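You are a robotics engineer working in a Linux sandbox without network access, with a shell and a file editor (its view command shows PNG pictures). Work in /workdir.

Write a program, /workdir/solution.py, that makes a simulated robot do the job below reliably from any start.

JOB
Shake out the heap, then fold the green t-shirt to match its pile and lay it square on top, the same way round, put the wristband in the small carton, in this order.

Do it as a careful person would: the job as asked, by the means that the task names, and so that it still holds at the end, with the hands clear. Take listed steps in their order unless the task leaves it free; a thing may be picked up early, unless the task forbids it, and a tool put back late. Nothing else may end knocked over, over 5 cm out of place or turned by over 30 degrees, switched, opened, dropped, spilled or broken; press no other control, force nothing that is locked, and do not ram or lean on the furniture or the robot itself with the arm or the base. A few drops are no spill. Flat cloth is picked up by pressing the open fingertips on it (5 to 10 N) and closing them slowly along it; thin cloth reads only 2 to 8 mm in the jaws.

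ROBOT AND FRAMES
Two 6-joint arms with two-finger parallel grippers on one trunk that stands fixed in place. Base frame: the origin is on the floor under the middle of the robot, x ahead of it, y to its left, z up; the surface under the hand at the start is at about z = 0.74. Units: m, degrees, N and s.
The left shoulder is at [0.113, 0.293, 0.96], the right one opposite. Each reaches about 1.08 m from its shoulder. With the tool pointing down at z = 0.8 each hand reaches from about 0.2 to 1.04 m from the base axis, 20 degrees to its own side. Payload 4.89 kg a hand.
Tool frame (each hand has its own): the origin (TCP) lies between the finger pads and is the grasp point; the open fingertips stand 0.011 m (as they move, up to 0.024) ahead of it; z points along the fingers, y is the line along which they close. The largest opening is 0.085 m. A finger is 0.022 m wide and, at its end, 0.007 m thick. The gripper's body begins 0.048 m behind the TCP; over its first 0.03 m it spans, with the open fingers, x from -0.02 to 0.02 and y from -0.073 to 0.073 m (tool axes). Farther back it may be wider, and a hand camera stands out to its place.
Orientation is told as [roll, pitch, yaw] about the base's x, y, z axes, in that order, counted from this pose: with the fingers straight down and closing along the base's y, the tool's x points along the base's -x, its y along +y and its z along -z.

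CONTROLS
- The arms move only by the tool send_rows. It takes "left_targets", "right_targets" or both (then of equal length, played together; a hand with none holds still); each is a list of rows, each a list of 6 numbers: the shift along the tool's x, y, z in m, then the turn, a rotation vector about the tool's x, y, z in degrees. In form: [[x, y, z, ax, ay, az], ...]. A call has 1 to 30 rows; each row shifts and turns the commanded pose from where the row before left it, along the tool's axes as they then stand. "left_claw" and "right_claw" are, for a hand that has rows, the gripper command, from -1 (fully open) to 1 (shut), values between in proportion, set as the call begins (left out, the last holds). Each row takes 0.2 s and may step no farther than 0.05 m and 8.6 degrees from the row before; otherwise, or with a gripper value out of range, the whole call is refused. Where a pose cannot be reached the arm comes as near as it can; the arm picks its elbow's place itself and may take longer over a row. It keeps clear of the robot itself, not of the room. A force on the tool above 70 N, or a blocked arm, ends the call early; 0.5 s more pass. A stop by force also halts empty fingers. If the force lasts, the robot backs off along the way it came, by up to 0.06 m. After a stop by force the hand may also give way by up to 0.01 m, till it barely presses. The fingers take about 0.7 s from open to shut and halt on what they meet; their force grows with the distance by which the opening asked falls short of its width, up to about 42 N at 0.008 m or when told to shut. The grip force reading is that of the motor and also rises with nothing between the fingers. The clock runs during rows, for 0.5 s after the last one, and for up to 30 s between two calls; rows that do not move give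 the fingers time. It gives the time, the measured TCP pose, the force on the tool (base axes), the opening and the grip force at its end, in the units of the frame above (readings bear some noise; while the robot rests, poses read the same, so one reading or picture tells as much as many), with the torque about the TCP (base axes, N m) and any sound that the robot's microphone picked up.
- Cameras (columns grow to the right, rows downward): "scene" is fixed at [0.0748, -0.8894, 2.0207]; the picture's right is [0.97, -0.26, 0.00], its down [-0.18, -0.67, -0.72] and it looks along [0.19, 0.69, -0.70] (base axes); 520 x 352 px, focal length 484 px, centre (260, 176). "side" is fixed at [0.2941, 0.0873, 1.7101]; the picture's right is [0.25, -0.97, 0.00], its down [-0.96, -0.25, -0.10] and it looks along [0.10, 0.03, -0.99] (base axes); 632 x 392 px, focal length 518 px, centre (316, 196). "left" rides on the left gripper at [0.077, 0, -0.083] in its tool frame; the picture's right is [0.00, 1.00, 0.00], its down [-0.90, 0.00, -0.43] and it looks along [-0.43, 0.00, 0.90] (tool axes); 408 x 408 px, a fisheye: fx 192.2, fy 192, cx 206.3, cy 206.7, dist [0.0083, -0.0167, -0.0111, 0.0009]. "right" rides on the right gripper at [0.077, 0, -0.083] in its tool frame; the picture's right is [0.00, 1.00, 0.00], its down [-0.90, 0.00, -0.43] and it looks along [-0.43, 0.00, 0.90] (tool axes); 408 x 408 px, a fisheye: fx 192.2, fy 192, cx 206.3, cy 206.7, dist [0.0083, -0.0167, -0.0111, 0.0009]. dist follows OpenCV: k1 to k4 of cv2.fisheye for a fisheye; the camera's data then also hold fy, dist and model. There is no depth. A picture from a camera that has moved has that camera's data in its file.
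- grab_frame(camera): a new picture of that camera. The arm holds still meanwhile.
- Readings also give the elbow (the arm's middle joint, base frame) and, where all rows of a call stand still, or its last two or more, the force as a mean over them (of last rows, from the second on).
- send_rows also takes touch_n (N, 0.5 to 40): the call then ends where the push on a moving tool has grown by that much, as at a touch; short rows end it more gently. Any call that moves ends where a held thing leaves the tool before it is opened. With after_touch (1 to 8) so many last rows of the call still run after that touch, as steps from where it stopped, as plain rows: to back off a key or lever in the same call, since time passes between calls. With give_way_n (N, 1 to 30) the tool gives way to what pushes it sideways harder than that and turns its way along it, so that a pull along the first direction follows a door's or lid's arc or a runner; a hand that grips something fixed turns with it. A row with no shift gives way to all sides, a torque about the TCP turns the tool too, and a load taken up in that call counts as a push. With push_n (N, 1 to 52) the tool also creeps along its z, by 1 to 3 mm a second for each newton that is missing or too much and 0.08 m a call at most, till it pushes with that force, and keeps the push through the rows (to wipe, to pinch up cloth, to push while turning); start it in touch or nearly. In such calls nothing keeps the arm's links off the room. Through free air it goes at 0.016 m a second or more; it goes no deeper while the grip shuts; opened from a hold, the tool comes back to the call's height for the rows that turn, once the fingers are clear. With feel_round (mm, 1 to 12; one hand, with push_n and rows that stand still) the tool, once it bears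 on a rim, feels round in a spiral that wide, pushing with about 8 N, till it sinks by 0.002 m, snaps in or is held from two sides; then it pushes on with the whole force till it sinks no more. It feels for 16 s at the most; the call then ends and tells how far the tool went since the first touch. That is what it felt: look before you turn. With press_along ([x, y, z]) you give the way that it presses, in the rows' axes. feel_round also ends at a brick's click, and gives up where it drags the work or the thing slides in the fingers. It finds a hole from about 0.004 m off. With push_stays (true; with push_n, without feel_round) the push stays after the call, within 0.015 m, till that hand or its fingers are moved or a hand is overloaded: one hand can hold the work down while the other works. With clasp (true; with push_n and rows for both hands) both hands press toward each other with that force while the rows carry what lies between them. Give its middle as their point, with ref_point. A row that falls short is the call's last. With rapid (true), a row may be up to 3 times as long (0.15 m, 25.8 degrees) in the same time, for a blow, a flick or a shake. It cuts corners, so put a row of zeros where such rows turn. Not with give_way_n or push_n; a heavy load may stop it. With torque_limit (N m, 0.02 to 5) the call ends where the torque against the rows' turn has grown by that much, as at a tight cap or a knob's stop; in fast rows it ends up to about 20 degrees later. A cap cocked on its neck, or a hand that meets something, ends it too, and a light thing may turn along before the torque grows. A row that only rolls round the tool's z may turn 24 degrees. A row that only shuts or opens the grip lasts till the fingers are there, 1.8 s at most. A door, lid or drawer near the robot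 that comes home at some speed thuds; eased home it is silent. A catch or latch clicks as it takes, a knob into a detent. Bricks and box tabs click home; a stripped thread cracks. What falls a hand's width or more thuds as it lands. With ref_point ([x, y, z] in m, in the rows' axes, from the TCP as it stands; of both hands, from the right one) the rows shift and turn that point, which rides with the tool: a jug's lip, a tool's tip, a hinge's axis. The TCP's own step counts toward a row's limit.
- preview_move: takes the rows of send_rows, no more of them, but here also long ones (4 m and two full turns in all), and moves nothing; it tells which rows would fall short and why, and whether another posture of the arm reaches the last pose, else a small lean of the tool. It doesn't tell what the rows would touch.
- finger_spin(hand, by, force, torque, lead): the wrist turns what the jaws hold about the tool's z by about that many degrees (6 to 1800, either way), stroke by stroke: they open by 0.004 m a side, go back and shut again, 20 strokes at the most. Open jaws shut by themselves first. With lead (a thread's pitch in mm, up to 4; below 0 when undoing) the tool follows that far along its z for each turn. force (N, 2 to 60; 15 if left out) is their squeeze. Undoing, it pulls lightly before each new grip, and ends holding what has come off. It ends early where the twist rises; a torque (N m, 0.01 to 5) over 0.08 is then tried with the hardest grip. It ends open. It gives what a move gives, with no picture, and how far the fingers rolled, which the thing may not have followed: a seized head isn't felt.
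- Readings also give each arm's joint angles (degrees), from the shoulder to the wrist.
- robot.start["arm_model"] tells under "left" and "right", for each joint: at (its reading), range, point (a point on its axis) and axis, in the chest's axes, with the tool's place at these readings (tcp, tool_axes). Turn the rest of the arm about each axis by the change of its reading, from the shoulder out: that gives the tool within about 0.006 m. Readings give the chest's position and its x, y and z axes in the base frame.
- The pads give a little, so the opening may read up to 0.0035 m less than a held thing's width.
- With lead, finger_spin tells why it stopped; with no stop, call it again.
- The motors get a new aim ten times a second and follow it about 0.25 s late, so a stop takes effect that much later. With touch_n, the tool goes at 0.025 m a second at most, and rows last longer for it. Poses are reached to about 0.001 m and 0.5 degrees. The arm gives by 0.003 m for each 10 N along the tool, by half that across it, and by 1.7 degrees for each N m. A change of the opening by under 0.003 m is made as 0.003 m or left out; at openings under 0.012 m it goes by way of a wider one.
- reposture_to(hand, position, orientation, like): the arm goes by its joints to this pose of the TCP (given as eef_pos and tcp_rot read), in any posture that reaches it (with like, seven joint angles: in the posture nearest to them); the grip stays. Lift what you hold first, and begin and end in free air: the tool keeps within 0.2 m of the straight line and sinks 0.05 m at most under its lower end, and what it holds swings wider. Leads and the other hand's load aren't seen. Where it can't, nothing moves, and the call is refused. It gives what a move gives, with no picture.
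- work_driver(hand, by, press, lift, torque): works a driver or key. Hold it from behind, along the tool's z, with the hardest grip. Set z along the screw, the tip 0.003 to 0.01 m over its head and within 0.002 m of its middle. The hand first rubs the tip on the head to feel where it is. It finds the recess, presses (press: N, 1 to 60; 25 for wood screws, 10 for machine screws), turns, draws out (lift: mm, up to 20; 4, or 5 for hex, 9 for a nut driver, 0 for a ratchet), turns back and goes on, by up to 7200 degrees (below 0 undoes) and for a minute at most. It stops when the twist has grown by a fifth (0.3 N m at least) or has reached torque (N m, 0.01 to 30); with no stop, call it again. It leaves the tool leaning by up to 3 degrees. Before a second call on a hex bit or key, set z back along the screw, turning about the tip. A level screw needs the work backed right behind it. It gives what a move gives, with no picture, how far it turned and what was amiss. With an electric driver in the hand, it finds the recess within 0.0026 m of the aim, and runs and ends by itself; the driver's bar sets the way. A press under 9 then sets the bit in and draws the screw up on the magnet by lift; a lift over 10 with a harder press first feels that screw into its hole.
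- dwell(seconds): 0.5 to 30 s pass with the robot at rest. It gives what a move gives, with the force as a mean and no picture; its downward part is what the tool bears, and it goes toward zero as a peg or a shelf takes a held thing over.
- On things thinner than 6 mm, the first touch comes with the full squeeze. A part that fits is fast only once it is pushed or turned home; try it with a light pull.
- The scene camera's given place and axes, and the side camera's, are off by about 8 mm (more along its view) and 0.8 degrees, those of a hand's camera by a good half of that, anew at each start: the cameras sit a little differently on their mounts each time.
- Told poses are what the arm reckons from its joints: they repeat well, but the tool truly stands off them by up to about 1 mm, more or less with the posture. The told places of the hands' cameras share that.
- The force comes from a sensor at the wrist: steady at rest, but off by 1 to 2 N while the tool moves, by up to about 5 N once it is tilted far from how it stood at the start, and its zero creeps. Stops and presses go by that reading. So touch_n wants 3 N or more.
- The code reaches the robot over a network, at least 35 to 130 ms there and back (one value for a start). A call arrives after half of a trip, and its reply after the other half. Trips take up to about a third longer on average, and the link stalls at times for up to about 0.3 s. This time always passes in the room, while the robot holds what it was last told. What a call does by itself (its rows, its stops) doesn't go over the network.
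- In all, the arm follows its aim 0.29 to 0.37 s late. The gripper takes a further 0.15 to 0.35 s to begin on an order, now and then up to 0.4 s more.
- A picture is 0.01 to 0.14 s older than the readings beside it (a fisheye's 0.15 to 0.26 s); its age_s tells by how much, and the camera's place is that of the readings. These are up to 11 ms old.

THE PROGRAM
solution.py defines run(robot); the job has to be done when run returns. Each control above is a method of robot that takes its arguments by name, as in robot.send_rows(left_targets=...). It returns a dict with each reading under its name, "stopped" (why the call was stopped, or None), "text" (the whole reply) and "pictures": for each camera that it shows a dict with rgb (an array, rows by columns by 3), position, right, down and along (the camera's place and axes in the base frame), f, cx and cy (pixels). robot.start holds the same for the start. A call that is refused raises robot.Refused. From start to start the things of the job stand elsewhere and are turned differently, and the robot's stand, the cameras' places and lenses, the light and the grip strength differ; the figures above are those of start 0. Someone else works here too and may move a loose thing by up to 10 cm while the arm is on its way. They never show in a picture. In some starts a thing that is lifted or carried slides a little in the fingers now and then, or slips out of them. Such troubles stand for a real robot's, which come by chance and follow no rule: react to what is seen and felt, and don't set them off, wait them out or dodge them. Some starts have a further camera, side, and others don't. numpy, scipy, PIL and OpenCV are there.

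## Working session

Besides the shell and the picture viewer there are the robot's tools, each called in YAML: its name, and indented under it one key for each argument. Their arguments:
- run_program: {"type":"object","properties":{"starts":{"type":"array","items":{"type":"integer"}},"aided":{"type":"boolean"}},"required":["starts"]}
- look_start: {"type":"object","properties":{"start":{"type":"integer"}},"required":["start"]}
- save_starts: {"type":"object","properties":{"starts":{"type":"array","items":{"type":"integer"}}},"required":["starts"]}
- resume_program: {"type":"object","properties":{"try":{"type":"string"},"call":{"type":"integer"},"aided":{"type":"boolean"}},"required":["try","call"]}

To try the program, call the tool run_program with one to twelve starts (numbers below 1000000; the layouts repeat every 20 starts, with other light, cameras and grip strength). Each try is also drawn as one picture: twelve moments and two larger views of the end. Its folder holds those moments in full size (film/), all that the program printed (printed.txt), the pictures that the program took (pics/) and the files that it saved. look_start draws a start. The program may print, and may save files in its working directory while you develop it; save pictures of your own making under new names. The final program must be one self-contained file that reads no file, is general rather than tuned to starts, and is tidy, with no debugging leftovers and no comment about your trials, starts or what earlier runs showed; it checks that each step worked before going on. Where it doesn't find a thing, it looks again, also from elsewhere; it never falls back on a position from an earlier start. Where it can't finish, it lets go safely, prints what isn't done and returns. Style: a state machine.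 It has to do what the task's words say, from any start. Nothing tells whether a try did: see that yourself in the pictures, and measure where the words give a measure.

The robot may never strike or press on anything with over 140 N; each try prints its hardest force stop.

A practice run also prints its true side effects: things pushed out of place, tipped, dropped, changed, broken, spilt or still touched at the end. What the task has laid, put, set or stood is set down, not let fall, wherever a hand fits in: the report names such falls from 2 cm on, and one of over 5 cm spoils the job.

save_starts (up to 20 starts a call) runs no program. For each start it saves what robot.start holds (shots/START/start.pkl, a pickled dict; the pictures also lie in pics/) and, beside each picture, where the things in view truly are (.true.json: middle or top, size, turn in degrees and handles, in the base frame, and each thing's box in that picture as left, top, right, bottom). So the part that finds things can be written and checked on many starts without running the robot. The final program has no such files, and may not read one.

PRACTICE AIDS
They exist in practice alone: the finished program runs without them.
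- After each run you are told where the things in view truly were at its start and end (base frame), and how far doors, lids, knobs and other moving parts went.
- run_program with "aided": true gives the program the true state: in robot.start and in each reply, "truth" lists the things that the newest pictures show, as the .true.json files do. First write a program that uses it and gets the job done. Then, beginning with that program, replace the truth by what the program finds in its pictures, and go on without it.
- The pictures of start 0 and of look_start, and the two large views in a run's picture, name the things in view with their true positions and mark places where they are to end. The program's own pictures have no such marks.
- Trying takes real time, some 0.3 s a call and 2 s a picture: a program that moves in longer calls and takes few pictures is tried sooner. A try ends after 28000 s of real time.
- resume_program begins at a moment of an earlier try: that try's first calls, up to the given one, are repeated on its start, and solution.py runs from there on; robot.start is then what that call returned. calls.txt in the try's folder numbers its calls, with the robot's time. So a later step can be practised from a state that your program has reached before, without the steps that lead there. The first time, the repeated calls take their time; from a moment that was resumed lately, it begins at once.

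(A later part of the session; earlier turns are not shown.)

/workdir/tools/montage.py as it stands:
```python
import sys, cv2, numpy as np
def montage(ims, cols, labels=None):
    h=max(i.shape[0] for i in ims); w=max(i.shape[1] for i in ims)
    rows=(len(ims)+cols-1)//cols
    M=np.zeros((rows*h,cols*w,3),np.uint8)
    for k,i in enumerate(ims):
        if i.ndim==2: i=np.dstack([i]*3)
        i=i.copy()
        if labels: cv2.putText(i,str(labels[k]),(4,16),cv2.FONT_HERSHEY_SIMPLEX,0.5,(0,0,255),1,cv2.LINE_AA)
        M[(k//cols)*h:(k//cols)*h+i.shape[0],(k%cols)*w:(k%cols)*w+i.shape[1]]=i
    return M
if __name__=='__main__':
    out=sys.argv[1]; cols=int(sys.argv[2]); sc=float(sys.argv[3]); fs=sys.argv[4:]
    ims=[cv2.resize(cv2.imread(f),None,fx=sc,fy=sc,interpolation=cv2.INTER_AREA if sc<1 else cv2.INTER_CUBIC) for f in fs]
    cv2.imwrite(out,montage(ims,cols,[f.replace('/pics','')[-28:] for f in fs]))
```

View /workdir/tmp/a.png

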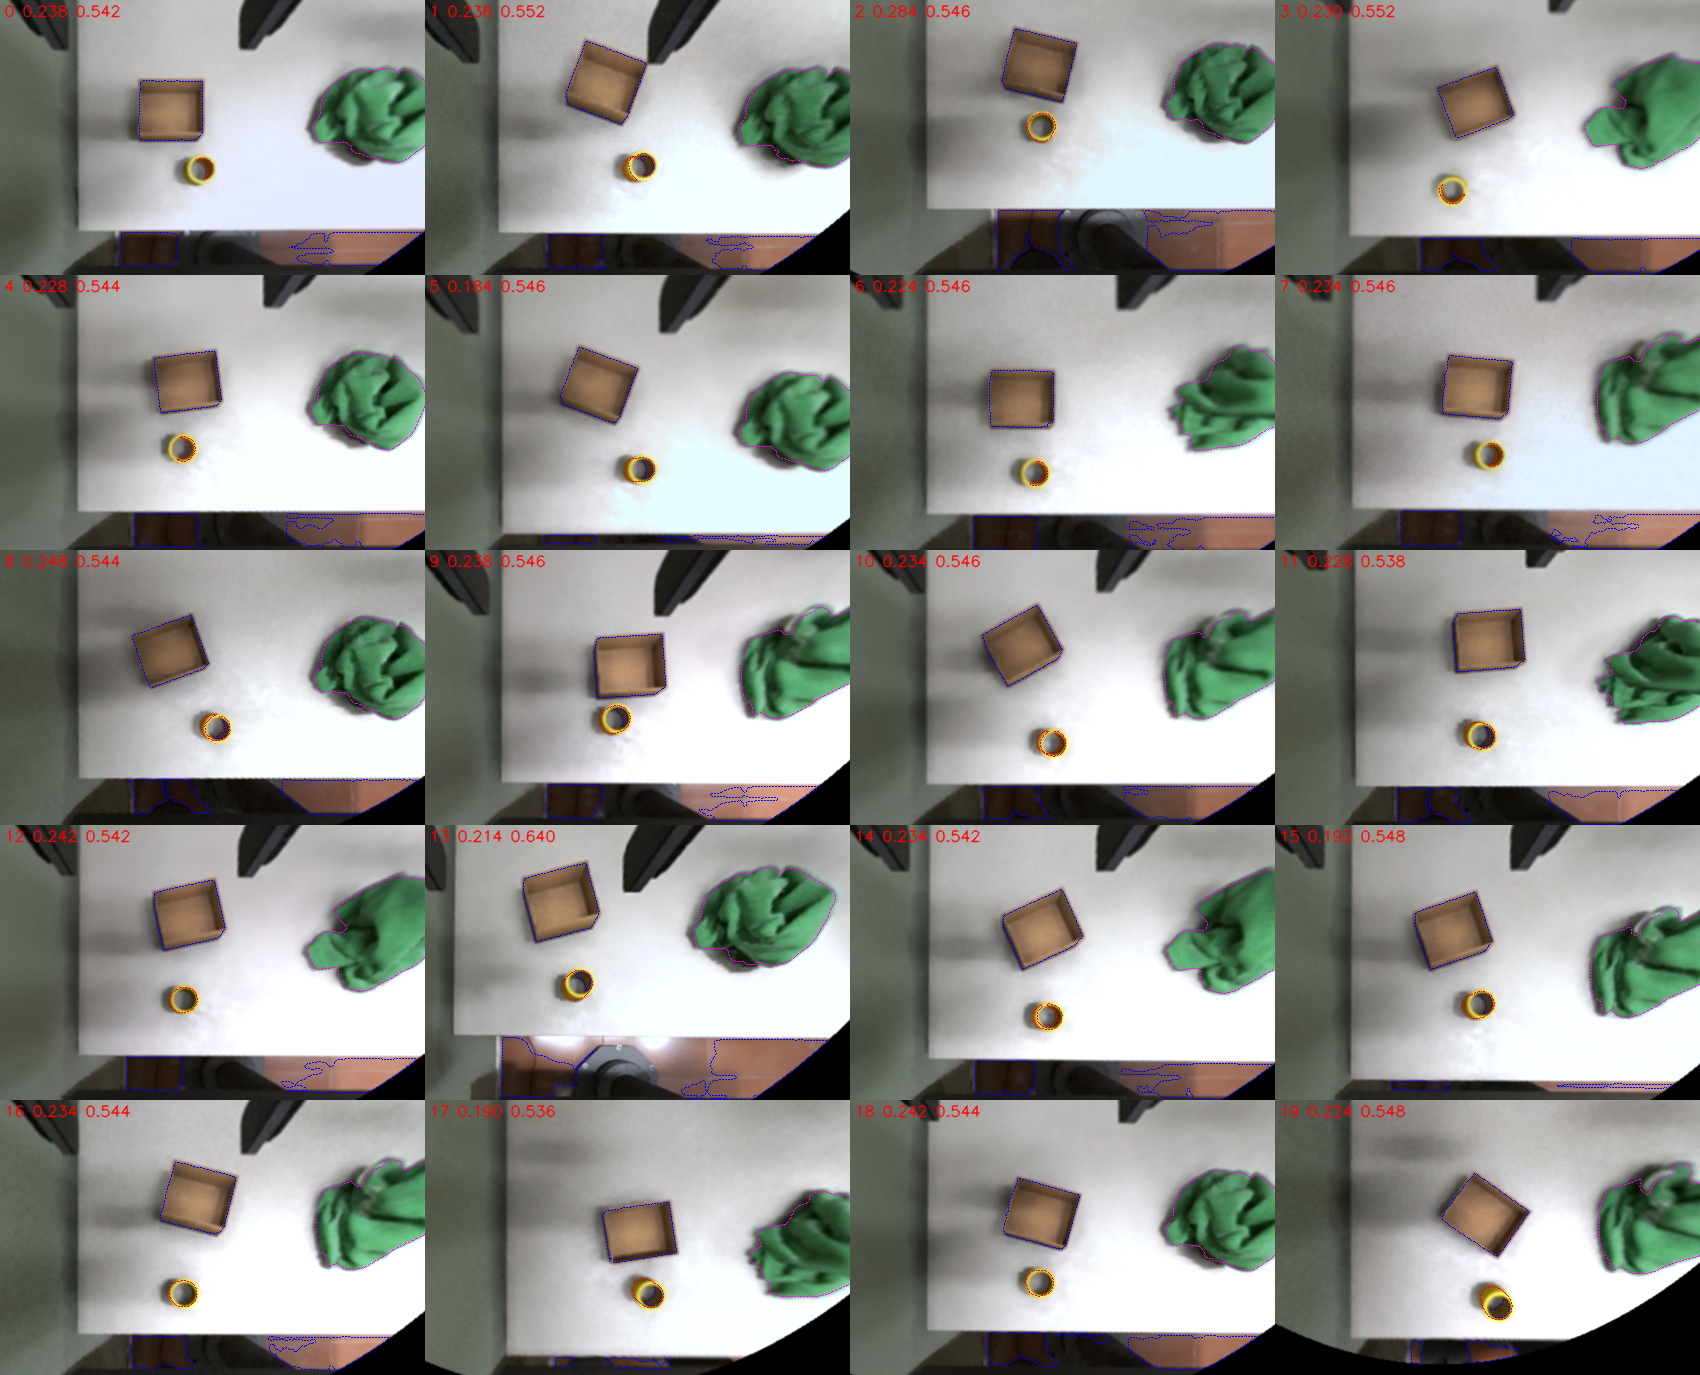

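```bash
cd /workdir && ls -la . src dev tools runs | head -120
```

```text
.:
total 52
drwxr-xr-x 10 agent agent 4096 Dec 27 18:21 .
drwxr-xr-x 22 root  root  4096 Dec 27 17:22 ..
drwxr-xr-x  2 agent agent 4096 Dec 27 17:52 dev
drwxr-xr-x  2 agent agent 4096 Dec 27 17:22 pics
drwxr-xr-x 19 agent agent 4096 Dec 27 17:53 runs
drwxr-xr-x 22 agent agent 4096 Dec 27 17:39 shots
-rw-r--r--  1 agent agent 8017 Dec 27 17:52 solution.py
drwxr-xr-x  2 agent agent 4096 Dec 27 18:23 src
drwxr-xr-x  3 agent agent 4096 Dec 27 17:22 start0
drwxr-xr-x  2 agent agent 4096 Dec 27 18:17 tmp
drwxr-xr-x  2 agent agent 4096 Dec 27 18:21 tools

dev:
total 28
drwxr-xr-x  2 agent agent 4096 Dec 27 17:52 .
drwxr-xr-x 10 agent agent 4096 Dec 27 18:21 ..
-rw-r--r--  1 agent agent  646 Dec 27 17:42 e1.py
-rw-r--r--  1 agent agent 1600 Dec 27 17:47 e2.py
-rw-r--r--  1 agent agent 3319 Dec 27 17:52 e3.py
-rw-r--r--  1 agent agent 4698 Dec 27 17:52 lib0.py

runs:
total 76
drwxr-xr-x 19 agent agent 4096 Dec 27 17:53 .
drwxr-xr-x 10 agent agent 4096 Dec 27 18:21 ..
drwxr-xr-x  4 agent agent 4096 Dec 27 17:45 002_start0
drwxr-xr-x  4 agent agent 4096 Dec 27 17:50 003_start0
drwxr-xr-x  4 agent agent 4096 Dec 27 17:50 003_start3
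drwxr-xr-x  4 agent agent 4096 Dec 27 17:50 003_start6
drwxr-xr-x  4 agent agent 4096 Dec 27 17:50 003_start7
drwxr-xr-x  4 agent agent 4096 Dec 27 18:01 004_start0
drwxr-xr-x  4 agent agent 4096 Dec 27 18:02 004_start1
drwxr-xr-x  4 agent agent 4096 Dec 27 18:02 004_start12
drwxr-xr-x  4 agent agent 4096 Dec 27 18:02 004_start14
drwxr-xr-x  4 agent agent 4096 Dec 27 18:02 004_start18
drwxr-xr-x  4 agent agent 4096 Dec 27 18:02 004_start2
drwxr-xr-x  4 agent agent 4096 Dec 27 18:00 004_start3
drwxr-xr-x  4 agent agent 4096 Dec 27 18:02 004_start4
drwxr-xr-x  4 agent agent 4096 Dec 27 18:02 004_start6
drwxr-xr-x  4 agent agent 4096 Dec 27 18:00 004_start7
drwxr-xr-x  4 agent agent 4096 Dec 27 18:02 004_start8
drwxr-xr-x  4 agent agent 4096 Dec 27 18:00 004_start9

src:
total 44
drwxr-xr-x  2 agent agent 4096 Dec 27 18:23 .
drwxr-xr-x 10 agent agent 4096 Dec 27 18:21 ..
-rw-r--r--  1 agent agent 2473 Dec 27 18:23 10_base.py
-rw-r--r--  1 agent agent 1987 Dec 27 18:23 15_dev.py
-rw-r--r--  1 agent agent 9826 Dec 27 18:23 20_motion.py
-rw-r--r--  1 agent agent 5310 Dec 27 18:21 30_vision.py
-rw-r--r--  1 agent agent 4036 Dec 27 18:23 40_shirt.py
-rw-r--r--  1 agent agent 1721 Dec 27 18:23 50_things.py

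tools:
total 32
drwxr-xr-x  2 agent agent 4096 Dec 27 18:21 .
drwxr-xr-x 10 agent agent 4096 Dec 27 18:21 ..
-rw-r--r--  1 agent agent 1893 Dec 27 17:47 cam.py
-rw-r--r--  1 agent agent 2534 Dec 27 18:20 clear.py
-rw-r--r--  1 agent agent 2092 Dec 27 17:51 kin.py
-rw-r--r--  1 agent agent  815 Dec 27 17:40 montage.py
-rw-r--r--  1 agent agent  325 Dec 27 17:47 tab.py
-rw-r--r--  1 agent agent  564 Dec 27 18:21 vis.py
```

```bash
cd /workdir && cat src/10_base.py src/15_dev.py src/20_motion.py
```

```text
import time, pickle  #DEV
import cv2
import numpy as np
from scipy import ndimage
from scipy.spatial.transform import Rotation

HANDS = ("left", "right")
OTHER = {"left": "right", "right": "left"}
SIDE = {"left": 1.0, "right": -1.0}
UP = np.array([0.0, 0.0, 1.0])
TOOL_DOWN = np.diag([-1.0, 1.0, -1.0])
MAX_OPENING = 0.085
TIP = 0.023                 # fingertips ahead of the TCP, jaws half shut or more
SHELF_DEPTH, SHELF_HEIGHT = 0.25, 0.56      # the shelf on the far wall, over the table
FREE_BEHIND = 0.24          # free room behind the robot's middle


def say(*a):  #DEV
    with open("log.txt", "a") as f: print(*a, file=f)  #DEV


# ------------------------------------------------------------------ geometry

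def unit(v):
    v = np.asarray(v, float)
    return v / (np.linalg.norm(v) + 1e-12)


def heading(degrees):
    return np.array([np.cos(np.radians(degrees)), np.sin(np.radians(degrees))])


def bearing(v):
    return float(np.degrees(np.arctan2(v[1], v[0])))


def wrap(degrees, period=360.0):
    return (degrees + period / 2) % period - period / 2


def at(xy, z):
    return np.array([xy[0], xy[1], z], float)


def turn(axis, degrees):
    return Rotation.from_rotvec(unit(axis) * np.radians(degrees)).as_matrix()


def tool(yaw=0.0, point=None, lean=0.0):
    """Tool axes: fingers down and turned by yaw, then leant to point toward a level direction."""
    axes = turn(UP, yaw) @ TOOL_DOWN
    return axes if point is None else leant(axes, point, lean)


def leant(axes, point, lean):
    return turn(np.cross(at(point, 0.0), UP), lean) @ axes


class Frame:
    """A place and a heading on the table. Own coordinates: across (to the left), along."""

    def __init__(self, origin, angle):
        self.origin, self.angle = np.array(origin[:2], float), float(angle)
        self.along, self.across = heading(angle), heading(angle + 90)

    def world(self, points):
        points = np.asarray(points, float)
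        return self.origin + points[..., :1] * self.across + points[..., 1:2] * self.along

    def own(self, points):
        d = np.asarray(points, float)[..., :2] - self.origin
        return np.stack([d @ self.across, d @ self.along], -1)


def resample(line, spacing):
    line = np.asarray(line, float)
    s = np.r_[0, np.cumsum(np.linalg.norm(np.diff(line, axis=0), axis=1))]
    t = np.linspace(0, s[-1], max(int(s[-1] / spacing), 1) + 1)
    return np.stack([np.interp(t, s, line[:, k]) for k in range(line.shape[1])], 1)


ARM_MODEL = {'left': {'at': [-22.56, -27.4, 0.0, 123.3, 95.87, 89.98, -22.54], 'range': [[-170.0, 170.0], [-95.0, 112.0], [0.0, 0.0], [2.0, 164.0], [-66.0, 273.0], [-170.0, 170.0], [-175.0, 175.0]], 'point': [[0.06, 0.42, 0.0], [0.113, 0.2926, 0.0], [0.113, 0.2926, 0.0], [-0.1179, 0.3385, 0.3773], [0.2421, 0.4881, 0.3371], [0.2909, 0.3708, 0.3371], [0.3832, 0.4091, 0.237]], 'axis': [[0.0, 0.0, -1.0], [-0.3837, 0.9235, 0.0], [0.0, 0.0, 0.0], [-0.3837, 0.9235, 0.0], [0.3837, -0.9235, 0.0], [0.9235, 0.3837, -0.0005], [0.0003, 0.0005, 1.0]], 'slides': [False, False, False, False, False, False, False], 'tcp': [0.3832, 0.4091, 0.095], 'tool_axes': [[-1.0, -0.0004, 0.0003], [-0.0004, 1.0, -0.0005], [-0.0003, -0.0005, -1.0]]}, 'right': {'at': [22.91, 16.59, 0.0, 90.71, 107.36, 90.0, 22.92], 'range': [[-170.0, 170.0], [-95.0, 112.0], [0.0, 0.0], [2.0, 164.0], [-66.0, 273.0], [-170.0, 170.0], [-175.0, 175.0]], 'point': [[0.06, -0.42, 0.0], [0.0063, -0.2929, 0.0], [0.0063, -0.2929, 0.0], [0.169, -0.3663, 0.4073], [0.5138, -0.2206, 0.2908], [0.4644, -0.1036, 0.2908], [0.5566, -0.0647, 0.1909]], 'axis': [[0.0, 0.0, 1.0], [-0.3893, 0.9211, 0.0], [0.0, 0.0, 0.0], [-0.3893, 0.9211, 0.0], [0.3893, -0.9211, 0.0], [-0.9211, -0.3893, -0.0011], [0.001, 0.0004, -1.0]],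 'slides': [False, False, False, False, False, False, False], 'tcp': [0.5567, -0.0646, 0.0488], 'tool_axes': [[-1.0, 0.0002, -0.001], [0.0002, 1.0, 0.0004], [0.001, 0.0004, -1.0]]}}  #DEV
LAYOUTS = [[0.3832, 0.4091, 1.0549], [0.3897, 0.4027, 1.0241], [0.4582, 0.323, 1.0887], [0.459, 0.3215, 1.0991], [0.4316, 0.3576, 1.1061], [0.3797, 0.4126, 1.0722], [0.3986, 0.3938, 1.1127], [0.4005, 0.3921, 1.0831], [0.4692, 0.3652, 1.0887], [0.3862, 0.407, 1.0261], [0.4207, 0.3701, 1.0473], [0.4431, 0.4112, 1.0912], [0.4031, 0.3894, 1.0558], [0.3678, 0.4954, 1.0465], [0.3945, 0.3979, 1.0675], [0.3753, 0.4172, 1.0678], [0.412, 0.3797, 1.0277], [0.4893, 0.3888, 1.0689], [0.4342, 0.3543, 1.0527], [0.5193, 0.371, 1.0295]]  #DEV
# -------------------------------------------------------------------- motion

class Setback(Exception):
    """A step did not go as planned; the hands let go and the table is looked at anew."""


class Room:
    """What the arms have to keep clear of. The edges are filled in from a picture."""

    def __init__(self):
        self.table = 0.74
        self.near, self.far, self.left = 0.18, 0.98, 0.56

    def admits(self, balls):
        x, y, z, radius = balls.T
        under_shelf = (x + radius > self.far - SHELF_DEPTH) & (z + radius > self.table + SHELF_HEIGHT)
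        at_wall = (x + radius > self.far) | (y + radius > self.left + 0.005)
        return not np.any(under_shelf | at_wall | (x - radius < -FREE_BEHIND))


class Kinematics:
    """One arm, from the model that the robot gives of itself."""

    def __init__(self, model, chest):
        joints = [k for k, (low, high) in enumerate(model["range"]) if high > low]
        self.home, self.limits, self.points, self.axes = (
            np.array(model[key], float)[joints] for key in ("at", "range", "point", "axis"))
        self.joints = joints
        self.points += chest
        self.tcp, self.tool = np.array(model["tcp"]) + chest, np.array(model["tool_axes"]).T

    def forward(self, angles):
        turns = Rotation.from_rotvec(self.axes * np.radians(angles - self.home)[:, None]).as_matrix()
        axes, shift, points, lines = np.eye(3), np.zeros(3), [], []
        for point, line, step in zip(self.points, self.axes, turns):
            points.append(axes @ point + shift)
            lines.append(axes @ line)
            shift, axes = shift + axes @ (point - step @ point), axes @ step
        return axes @ self.tcp + shift, axes @ self.tool, np.array(points), np.array(lines)

    def solve(self, position, axes, angles):
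        """Joint angles for a pose, with the arm not fully stretched, or None."""
        for _ in range(30):
            tcp, now, points, lines = self.forward(angles)
            error = np.r_[position - tcp, 0.3 * Rotation.from_matrix(axes @ now.T).as_rotvec()]
            if np.linalg.norm(error) < 0.001:
                return angles if angles[2] > 22 else None
            rates = np.r_[np.cross(lines, tcp - points).T, 0.3 * lines.T]
            step = np.degrees(rates.T @ np.linalg.solve(rates @ rates.T + 1e-4 * np.eye(6), error))
            angles = np.clip(angles + step * min(1, 30 / np.abs(step).max()), *self.limits.T)
        return None

    def balls(self, angles):
        """Balls (x, y, z, radius) that cover the arm from the upper arm to the fingertips."""
        tcp, axes, points, _ = self.forward(angles)
        ahead, side = axes[:, 2], unit((points[1] - points[0]) * [1, 1, 0])
        wrist, elbow = tcp - 0.242 * ahead, points[2] - 0.131 * side
        links = [(points[1], points[2], 0.055), (points[2], elbow, 0.062), (elbow, points[3], 0.045),
                 (points[3] + 0.02 * unit(points[3] - points[4]), points[4], 0.045),
                 (points[4], wrist, 0.045), (wrist - 0.02 * ahead, tcp - 0.1 * ahead, 0.043),
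                 (tcp - 0.07 * ahead - 0.035 * axes[:, 1], tcp - 0.07 * ahead + 0.035 * axes[:, 1], 0.025),
                 (tcp, tcp - 0.07 * ahead, 0.015), (tcp - 0.1 * ahead, tcp - 0.09 * ahead + 0.08 * axes[:, 0], 0.02)]
        share = np.linspace(0, 1, 8)[:, None]
        return np.vstack([np.c_[a + share * (b - a), np.full(8, radius)] for a, b, radius in links])


class Arms:
    """Both arms, moved by poses (position, axes) in the base frame."""

    def __init__(self, robot, room):
        self.robot, self.room, self.reading = robot, room, robot.start
        model = robot.start.get("arm_model") or ARM_MODEL  #DEV
        self.arm = {h: Kinematics(model[h], np.array(robot.start["chest position"])) for h in HANDS}
        self.pose = {h: self.measured(h) for h in HANDS}
        self.t0 = time.time()  #DEV

    def measured(self, hand):
        axes = Rotation.from_euler("xyz", self.reading[hand + "_tcp_rot"], degrees=True).as_matrix()
        return np.array(self.reading[hand + "_eef_pos"], float), axes @ TOOL_DOWN

    def position(self, hand):
        return self.pose[hand][0]

    def axes(self, hand):
        return self.pose[hand][1]

    def opening(self, hand):
        return self.reading[hand + "_gripper_width"]

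    def force(self, hand):
        return np.array(self.reading[hand + "_contact_force"], float)

    def angles(self, hand):
        return np.array(self.reading[hand + "_joint angles"], float)[self.arm[hand].joints]

    def holds(self, hand):
        return 0.0008 < self.opening(hand) < 0.03

    def admits(self, hand, pose):
        angles = self.arm[hand].solve(*pose, self.angles(hand))
        return angles is not None and self.room.admits(self.arm[hand].balls(angles))

    def eased(self, hand, position, axes):
        """The pose, with the fingers leant away from the shoulder as far as reach and room ask."""
        away = np.asarray(position)[:2] - self.arm[hand].points[0, :2]
        for lean in range(0, 61, 10):
            pose = np.asarray(position, float), leant(axes, away, lean)
            if self.admits(hand, pose):
                break
        return pose

    def plan(self, stations, step, turn_step):
        """One pose for each row and hand. A station names poses by hand, and may set step or rows."""
        paths = {h: [self.pose[h]] for h in HANDS if any(h in station for station in stations)}
        for station in stations:
            legs = {}
            for hand, path in paths.items():
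                position, axes = station.get(hand, path[-1])
                legs[hand] = position - path[-1][0], Rotation.from_matrix(path[-1][1].T @ axes).as_rotvec()
            rows = int(np.ceil(max([station.get("rows", 1)] + [
                max(np.linalg.norm(shift) / station.get("step", step), np.degrees(np.linalg.norm(spin)) / turn_step)
                for shift, spin in legs.values()])))
            for hand, (shift, spin) in legs.items():
                position, axes = paths[hand][-1]
                paths[hand] += [(position + shift * k / rows, axes @ Rotation.from_rotvec(spin * k / rows).as_matrix())
                                for k in range(1, rows + 1)]
        return paths

    def objection(self, paths):
        """Why the paths can't be gone, or None."""
        angles = {h: self.angles(h) for h in HANDS}
        balls = {h: self.arm[h].balls(angles[h]) for h in HANDS}
        for k in range(1, len(next(iter(paths.values())))):
            for hand, path in paths.items():
                angles[hand] = self.arm[hand].solve(*path[k], angles[hand])
                if angles[hand] is None:
                    return f"the {hand} hand can't reach {np.round(path[k][0], 2)}"
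                balls[hand] = self.arm[hand].balls(angles[hand])
                if not self.room.admits(balls[hand]):
                    return f"the {hand} arm would meet the room at {np.round(path[k][0], 2)}"
            a, b = balls["left"], balls["right"]
            if (np.linalg.norm(a[:, None, :3] - b[None, :, :3], axis=2) - a[:, None, 3] - b[None, :, 3]).min() < 0.005:
                return "the arms would meet"
        return None

    def can(self, *stations):
        return self.objection(self.plan(stations, 0.08, 20.0)) is None

    def move(self, *stations, step=0.048, jaws=None, **options):
        """Goes through the stations. True if it was stopped by the touch that was asked for."""
        rapid = max(station.get("step", step) for station in stations) > 0.05
        paths = self.plan(stations, step, 16.0 if rapid else 8.4)
        objection = self.objection(paths)
        if objection:
            raise Setback(objection)
        if rapid:
            options["rapid"] = True
        for hand, opening in (jaws or {}).items():
            options[hand + "_claw"] = 1 - 2 * opening / MAX_OPENING
        for first in range(0, len(next(iter(paths.values()))) - 1, 30):
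            pieces = {hand: path[first:first + 31] for hand, path in paths.items()}
            rows = {hand + "_targets": [[*map(float, a.T @ (q - p)),
                                         *map(float, Rotation.from_matrix(a.T @ b).as_rotvec(degrees=True))]
                                        for (p, a), (q, b) in zip(piece, piece[1:])]
                    for hand, piece in pieces.items()}
            self.reading = self.robot.send_rows(**rows, **options)
            self.pose.update({hand: piece[-1] for hand, piece in pieces.items()})
            self.log(pieces)  #DEV
            stop = self.reading["stopped"]
            short = any(np.linalg.norm(self.measured(h)[0] - self.position(h)) > 0.02 for h in pieces)
            if stop or short:
                self.pose.update({hand: self.measured(hand) for hand in pieces})
                if "touch_n" in options and stop:
                    return True
                raise Setback(stop or "an arm fell short")
        return False

    def set_jaws(self, **openings):
        self.move({hand: self.pose[hand] for hand in openings}, jaws=openings)

    def shifted(self, hands, by):
        return {hand: (self.position(hand) + by, self.axes(hand)) for hand in hands}

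    def picture(self, hand):
        reply = self.robot.grab_frame(camera=hand)
        self.truth = reply.get("truth")  #DEV
        return reply["pictures"][hand]

    def log(self, hands):  #DEV
        r = self.reading; self.calls = getattr(self, "calls", 0) + 1  #DEV
        say("    t%.1f r%.0f" % (r["time_s"], time.time() - self.t0), *["%s %s %s w%.1f F%s" % (h[0], np.round(r[h + "_eef_pos"], 3).tolist(), [round(v) for v in r[h + "_tcp_rot"]], 1000 * self.opening(h), [round(v) for v in self.force(h)]) for h in hands], r["stopped"] or "", *[x for x in r["text"].split("\n") if ":" not in x])  #DEV
```

```bash
cd /workdir && cat src/30_vision.py src/40_shirt.py src/50_things.py tools/vis.py
```

```text
# -------------------------------------------------------------------- vision

CELL = 0.002
X_FAR, X_NEAR, Y_LEFT, Y_RIGHT = 1.14, 0.12, 0.72, -0.82
GRID = np.stack(np.meshgrid(np.arange(X_FAR, X_NEAR, -CELL), np.arange(Y_LEFT, Y_RIGHT, -CELL),
                            indexing="ij"), -1).astype(np.float32)


def to_cell(points):
    points = np.asarray(points, float)
    return np.stack([(Y_LEFT - points[..., 1]) / CELL, (X_FAR - points[..., 0]) / CELL], -1)


def from_cell(cells):
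    cells = np.asarray(cells, float)
    return np.stack([X_FAR - cells[..., 1] * CELL, Y_LEFT - cells[..., 0] * CELL], -1)


def sample(image, points):
    cells = to_cell(points)
    return ndimage.map_coordinates(image, [cells[..., 1], cells[..., 0]], order=1, mode="nearest")


def filled(polygon):
    mask = np.zeros(GRID.shape[:2], np.uint8)
    cv2.fillPoly(mask, [np.round(to_cell(polygon) * 16).astype(np.int32)], 1, shift=4)
    return mask > 0


def disc(radius):
    size = 2 * int(round(radius / CELL)) + 1
    return cv2.getStructuringElement(cv2.MORPH_ELLIPSE, (size, size))


def grown(mask, by):
    grow = cv2.dilate if by > 0 else cv2.erode
    return grow(mask.astype(np.uint8), disc(abs(by))) > 0


def patches(mask, least_area):
    """The connected parts of a mask, holes filled, largest first."""
    contours, _ = cv2.findContours(mask.astype(np.uint8), cv2.RETR_EXTERNAL, cv2.CHAIN_APPROX_NONE)
    contours = [c for c in contours if cv2.contourArea(c) * CELL ** 2 >= least_area]
    return [Patch(c) for c in sorted(contours, key=cv2.contourArea, reverse=True)]


class Patch:
    """A region of the table, as a mask and as an outline."""

    def __init__(self, contour):
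        mask = np.zeros(GRID.shape[:2], np.uint8)
        cv2.drawContours(mask, [contour], -1, 1, cv2.FILLED)
        self.mask = mask > 0
        self.points = GRID[self.mask].astype(float)
        self.area = len(self.points) * CELL ** 2
        self.centre = self.points.mean(0)
        line = ndimage.gaussian_filter1d(from_cell(contour[:, 0]), 1.0, axis=0, mode="wrap")
        self.outline = resample(np.vstack([line, line[:1]]), 0.003)[:-1]
        self._distance = None

    def distance(self, points):
        """Signed distance to the outline, negative inside."""
        if self._distance is None:
            inside = self.mask.astype(np.uint8)
            field = (cv2.distanceTransform(1 - inside, cv2.DIST_L2, 5)
                     - cv2.distanceTransform(inside, cv2.DIST_L2, 5))
            self._distance = cv2.GaussianBlur((field - 0.5 * np.sign(field)) * CELL, (0, 0), 0.8)
        return sample(self._distance, points)

    def inward(self, point, reach=0.035):
        """The direction from a point of the outline into the region."""
        near = self.points[np.linalg.norm(self.points - point, axis=1) < reach]
        return unit((near.mean(0) if len(near) else self.centre) - point)

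    def nearest(self, point):
        return self.outline[np.argmin(np.linalg.norm(self.outline - point, axis=1))]


def project(camera, points):
    """Picture columns and rows of points of the base frame, and whether they are in view."""
    axes = np.array([camera["right"], camera["down"], camera["along"]], np.float32)
    x, y, z = np.moveaxis((points - np.asarray(camera["position"], np.float32)) @ axes.T, -1, 0)
    radius = np.hypot(x, y) + 1e-9
    angle = np.arctan2(radius, z)
    k1, k2, k3, k4 = (float(k) for k in camera["dist"])
    square = angle * angle
    scale = angle * (1 + square * (k1 + square * (k2 + square * (k3 + square * k4)))) / radius
    return camera["cx"] + camera["f"] * scale * x, camera["cy"] + camera["fy"] * scale * y, angle < 1.07


class TopView:
    """A hand camera's picture, drawn from straight above on a level plane."""

    def __init__(self, camera, z):
        self.camera, self.z = camera, z
        self.eye = np.asarray(camera["position"], float)
        column, row, self.seen = project(camera, np.dstack([GRID, np.full(GRID.shape[:2], z, np.float32)]))
        picture = np.asarray(camera["rgb"], np.float32)
        self.rgb = cv2.remap(picture, column.astype(np.float32), row.astype(np.float32), cv2.INTER_LINEAR)
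        self.rgb *= self.seen[..., None]
        colours = self.rgb[::6, ::6][self.seen[::6, ::6]]
        pale = colours[np.ptp(colours, axis=1) < 0.35 * colours.max(1)]
        bright = pale[pale.sum(1) >= np.percentile(pale.sum(1), 40)]
        self.colour = cv2.GaussianBlur(self.rgb / np.median(bright, axis=0).astype(np.float32), (0, 0), 0.7)
        self.red, self.green, self.blue = np.moveaxis(self.colour, -1, 0)

    def cloth(self):
        tint = (self.green - self.red) / (self.green + 0.04)
        mask = (tint > 0.22) & (self.green - self.blue > 0.1 * self.green + 0.01) & (self.green > 0.07)
        return cv2.morphologyEx(mask.astype(np.uint8), cv2.MORPH_OPEN, disc(CELL)) > 0

    def raised(self, points, z):
        """Where points of this view truly lie if they are at the height z."""
        return self.eye[:2] + (np.asarray(points) - self.eye[:2]) * (self.eye[2] - z) / (self.eye[2] - self.z)

    def lowered(self, points, z):
        """Where points at the height z show in this view."""
        return self.eye[:2] + (np.asarray(points) - self.eye[:2]) * (self.eye[2] - self.z) / (self.eye[2] - z)


# ------------------------------------------------------------- shirt outline

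# Half of the flat shirt, from the middle of the collar's top: across, and along toward the hem.
NECK, COLLAR, SEAM = (0.0, 0.018), (0.055, 0.0), (0.147, 0.046)
CUFF_TOP, CUFF_LOW, ARMPIT, HEM = (0.267, 0.111), (0.220, 0.202), (0.150, 0.165), (0.150, 0.455)
NECKLINE = [NECK, (0.022, 0.016), (0.042, 0.009), COLLAR]


def mirrored(points, side=-1.0):
    return np.asarray(points, float) * [side, 1.0]


def traced(half, spacing=0.008):
    """Points and outward normals along a piece of the outline and its mirror image."""
    line = resample(np.vstack([mirrored(half)[:0:-1], half]), spacing)
    tangent = np.gradient(line, axis=0)
    tangent /= np.linalg.norm(tangent, axis=1, keepdims=True)
    return line, np.stack([tangent[:, 1], -tangent[:, 0]], 1)


def snapped(patch, frame, points, slack=0.006, rounds=12):
    """The frame moved so that the given own points come onto the patch's outline."""
    for _ in range(rounds):
        world = frame.world(points)
        gap = patch.distance(world)
        slope = np.stack([patch.distance(world + d) - patch.distance(world - d)
                          for d in np.eye(2) * CELL], 1) / (2 * CELL)
        arm = world - frame.origin
        rows = np.c_[slope, arm[:, 0] * slope[:, 1] - arm[:, 1] * slope[:, 0]]
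        weighted = rows.T / (1 + (gap / slack) ** 2) ** 2
        step = -np.linalg.solve(weighted @ rows + np.diag([0.3, 0.3, 0.003]), weighted @ gap)
        frame = Frame(frame.origin + step[:2], frame.angle + np.degrees(step[2]))
    return frame


def misfit(patch, world, normals, cap=0.012):
    """0 for a point that lies on the outline and faces its way, up to 1 for one that does not."""
    outward = (patch.distance(world + 0.005 * normals) - patch.distance(world - 0.005 * normals)) / 0.01
    return np.minimum(np.abs(patch.distance(world)) / cap + np.clip(0.9 - outward, 0, 2), 1.0)


def find_shoulders(patch):
    """The frame in which collar and shoulders best fit the outline, and the misfit of the three."""
    points, normals = traced(NECKLINE + [SEAM, (0.19, 0.069)])
    parts = [np.abs(points[:, 0]) < 0.065, points[:, 0] >= 0.065, points[:, 0] <= -0.065]

    def rate(costs):
        return np.stack([costs[..., part].mean(-1) for part in parts], -1)

    def turned(vectors, angle):
        c, s = np.cos(angle)[..., None], np.sin(angle)[..., None]
        return np.stack([vectors[:, 1] * c - vectors[:, 0] * s, vectors[:, 1] * s + vectors[:, 0] * c], -1)

    line = patch.outline
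    chord = (np.roll(line, -12, 0) - np.roll(line, 12, 0))[::2]
    angles = np.arctan2(chord[:, 1], chord[:, 0]) + np.pi / 2
    inward = np.c_[np.cos(angles), np.sin(angles)]
    angles += np.pi * (patch.distance(line[::2] + 0.01 * inward) > patch.distance(line[::2] - 0.01 * inward))
    angles = (angles[:, None] + np.radians([-16, -8, 0, 8, 16])).ravel()
    origins = np.repeat(line[::2], 5, 0) - NECK[1] * np.c_[np.cos(angles), np.sin(angles)]
    coarse = rate(misfit(patch, origins[:, None] + turned(points, angles), turned(normals, angles), 0.025))
    best = None
    for k in np.argsort(2 * coarse[:, 0] + coarse[:, 1:].min(1) + 0.5 * coarse[:, 1:].max(1))[:8]:
        frame = snapped(patch, Frame(origins[k], np.degrees(angles[k])), points)
        costs = [misfit(patch, frame.world(points[parts[0]]), frame.world(normals[parts[0]]) - frame.origin).mean()]
        grips = []
        for side, part in ((1, parts[1]), (-1, parts[2])):
            hinge = mirrored(COLLAR, side)
            swung = [Frame(frame.world(hinge), frame.angle + swing) for swing in range(-15, 16, 3)]
            fits = [misfit(patch, f.world(points[part] - hinge), f.world(normals[part]) - f.origin).mean()
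                    for f in swung]
            costs.append(min(fits))
            grips.append(swung[int(np.argmin(fits))])
        if best is None or np.dot(costs, [2, 1, 1]) < np.dot(best[1], [2, 1, 1]):
            best = frame, np.array(costs), grips
    return best


# ------------------------------------------------------ table, pile and carton

def table_edges(view):
    """The near, far and left edge of the table, from the steps in brightness."""
    grey = np.where(view.seen & ~grown(view.cloth(), 0.01), view.blue, np.nan)
    xs, ys = GRID[:, 0, 0], GRID[0, :, 1]

    def edge(profile, places, low, high):
        profile = np.log(np.nan_to_num(profile, nan=0.5) + 0.1)
        step = np.roll(profile, 3) - np.roll(profile, -3)
        return step, (places > low) & (places < high)

    middle = np.abs(ys - view.eye[1]) < 0.06
    step, zone = edge(np.ma.median(np.ma.masked_invalid(grey[:, middle]), axis=1).filled(np.nan), xs, 0.15, 0.34)
    near = float(xs[zone][np.argmax(step[zone])])
    strip = (xs > near + 0.02) & (xs < near + 0.4)
    step, zone = edge(np.ma.median(np.ma.masked_invalid(grey[strip]), axis=0).filled(np.nan), ys, 0.45, 0.70)
    return near, float(ys[zone][np.argmin(step[zone])])


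def boxed(points):
    """The smallest rectangle round points: a frame at its middle that heads away, and its sizes."""
    centre, size, angle = cv2.minAreaRect(np.asarray(points, np.float32))
    frame = Frame(centre, wrap(angle, 90.0))
    return frame, np.ptp(frame.own(points), axis=0)


def corners(frame, size):
    return frame.world(np.array([[1, 1], [-1, 1], [-1, -1], [1, -1]]) * np.asarray(size) / 2)


def band_mask(view):
    warm = np.minimum(view.red, view.green)
    return (view.blue < 0.45 * warm) & (view.green > 0.72 * view.red) & (view.red > 0.85 * view.green) & (warm > 0.2)


def carton_mask(view):
    return ((view.green < 0.82 * view.red) & (view.blue < 0.68 * view.red) & (view.green > 0.45 * view.red)
            & (view.red > 0.12))


import sys,glob,time; sys.path.insert(0,'/workdir/tools')
from cam import load
from montage import montage
for f in ('10_base','30_vision','40_shirt'): exec(open(f'/workdir/src/{f}.py').read())
def bgr(v): return np.clip(v.colour[:,:,::-1]*200,0,255).astype('u1').copy()
def dots(im,pts,col=(0,0,255),r=1):
    for p in np.atleast_2d(to_cell(pts)): cv2.circle(im,(int(round(p[0])),int(round(p[1]))),r,col,-1)
def crop(im,x0=0.22,x1=0.95,y0=-0.42,y1=0.32):
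    return im[int((X_FAR-x1)/CELL):int((X_FAR-x0)/CELL),int((Y_LEFT-y1)/CELL):int((Y_LEFT-y0)/CELL)].copy()
```

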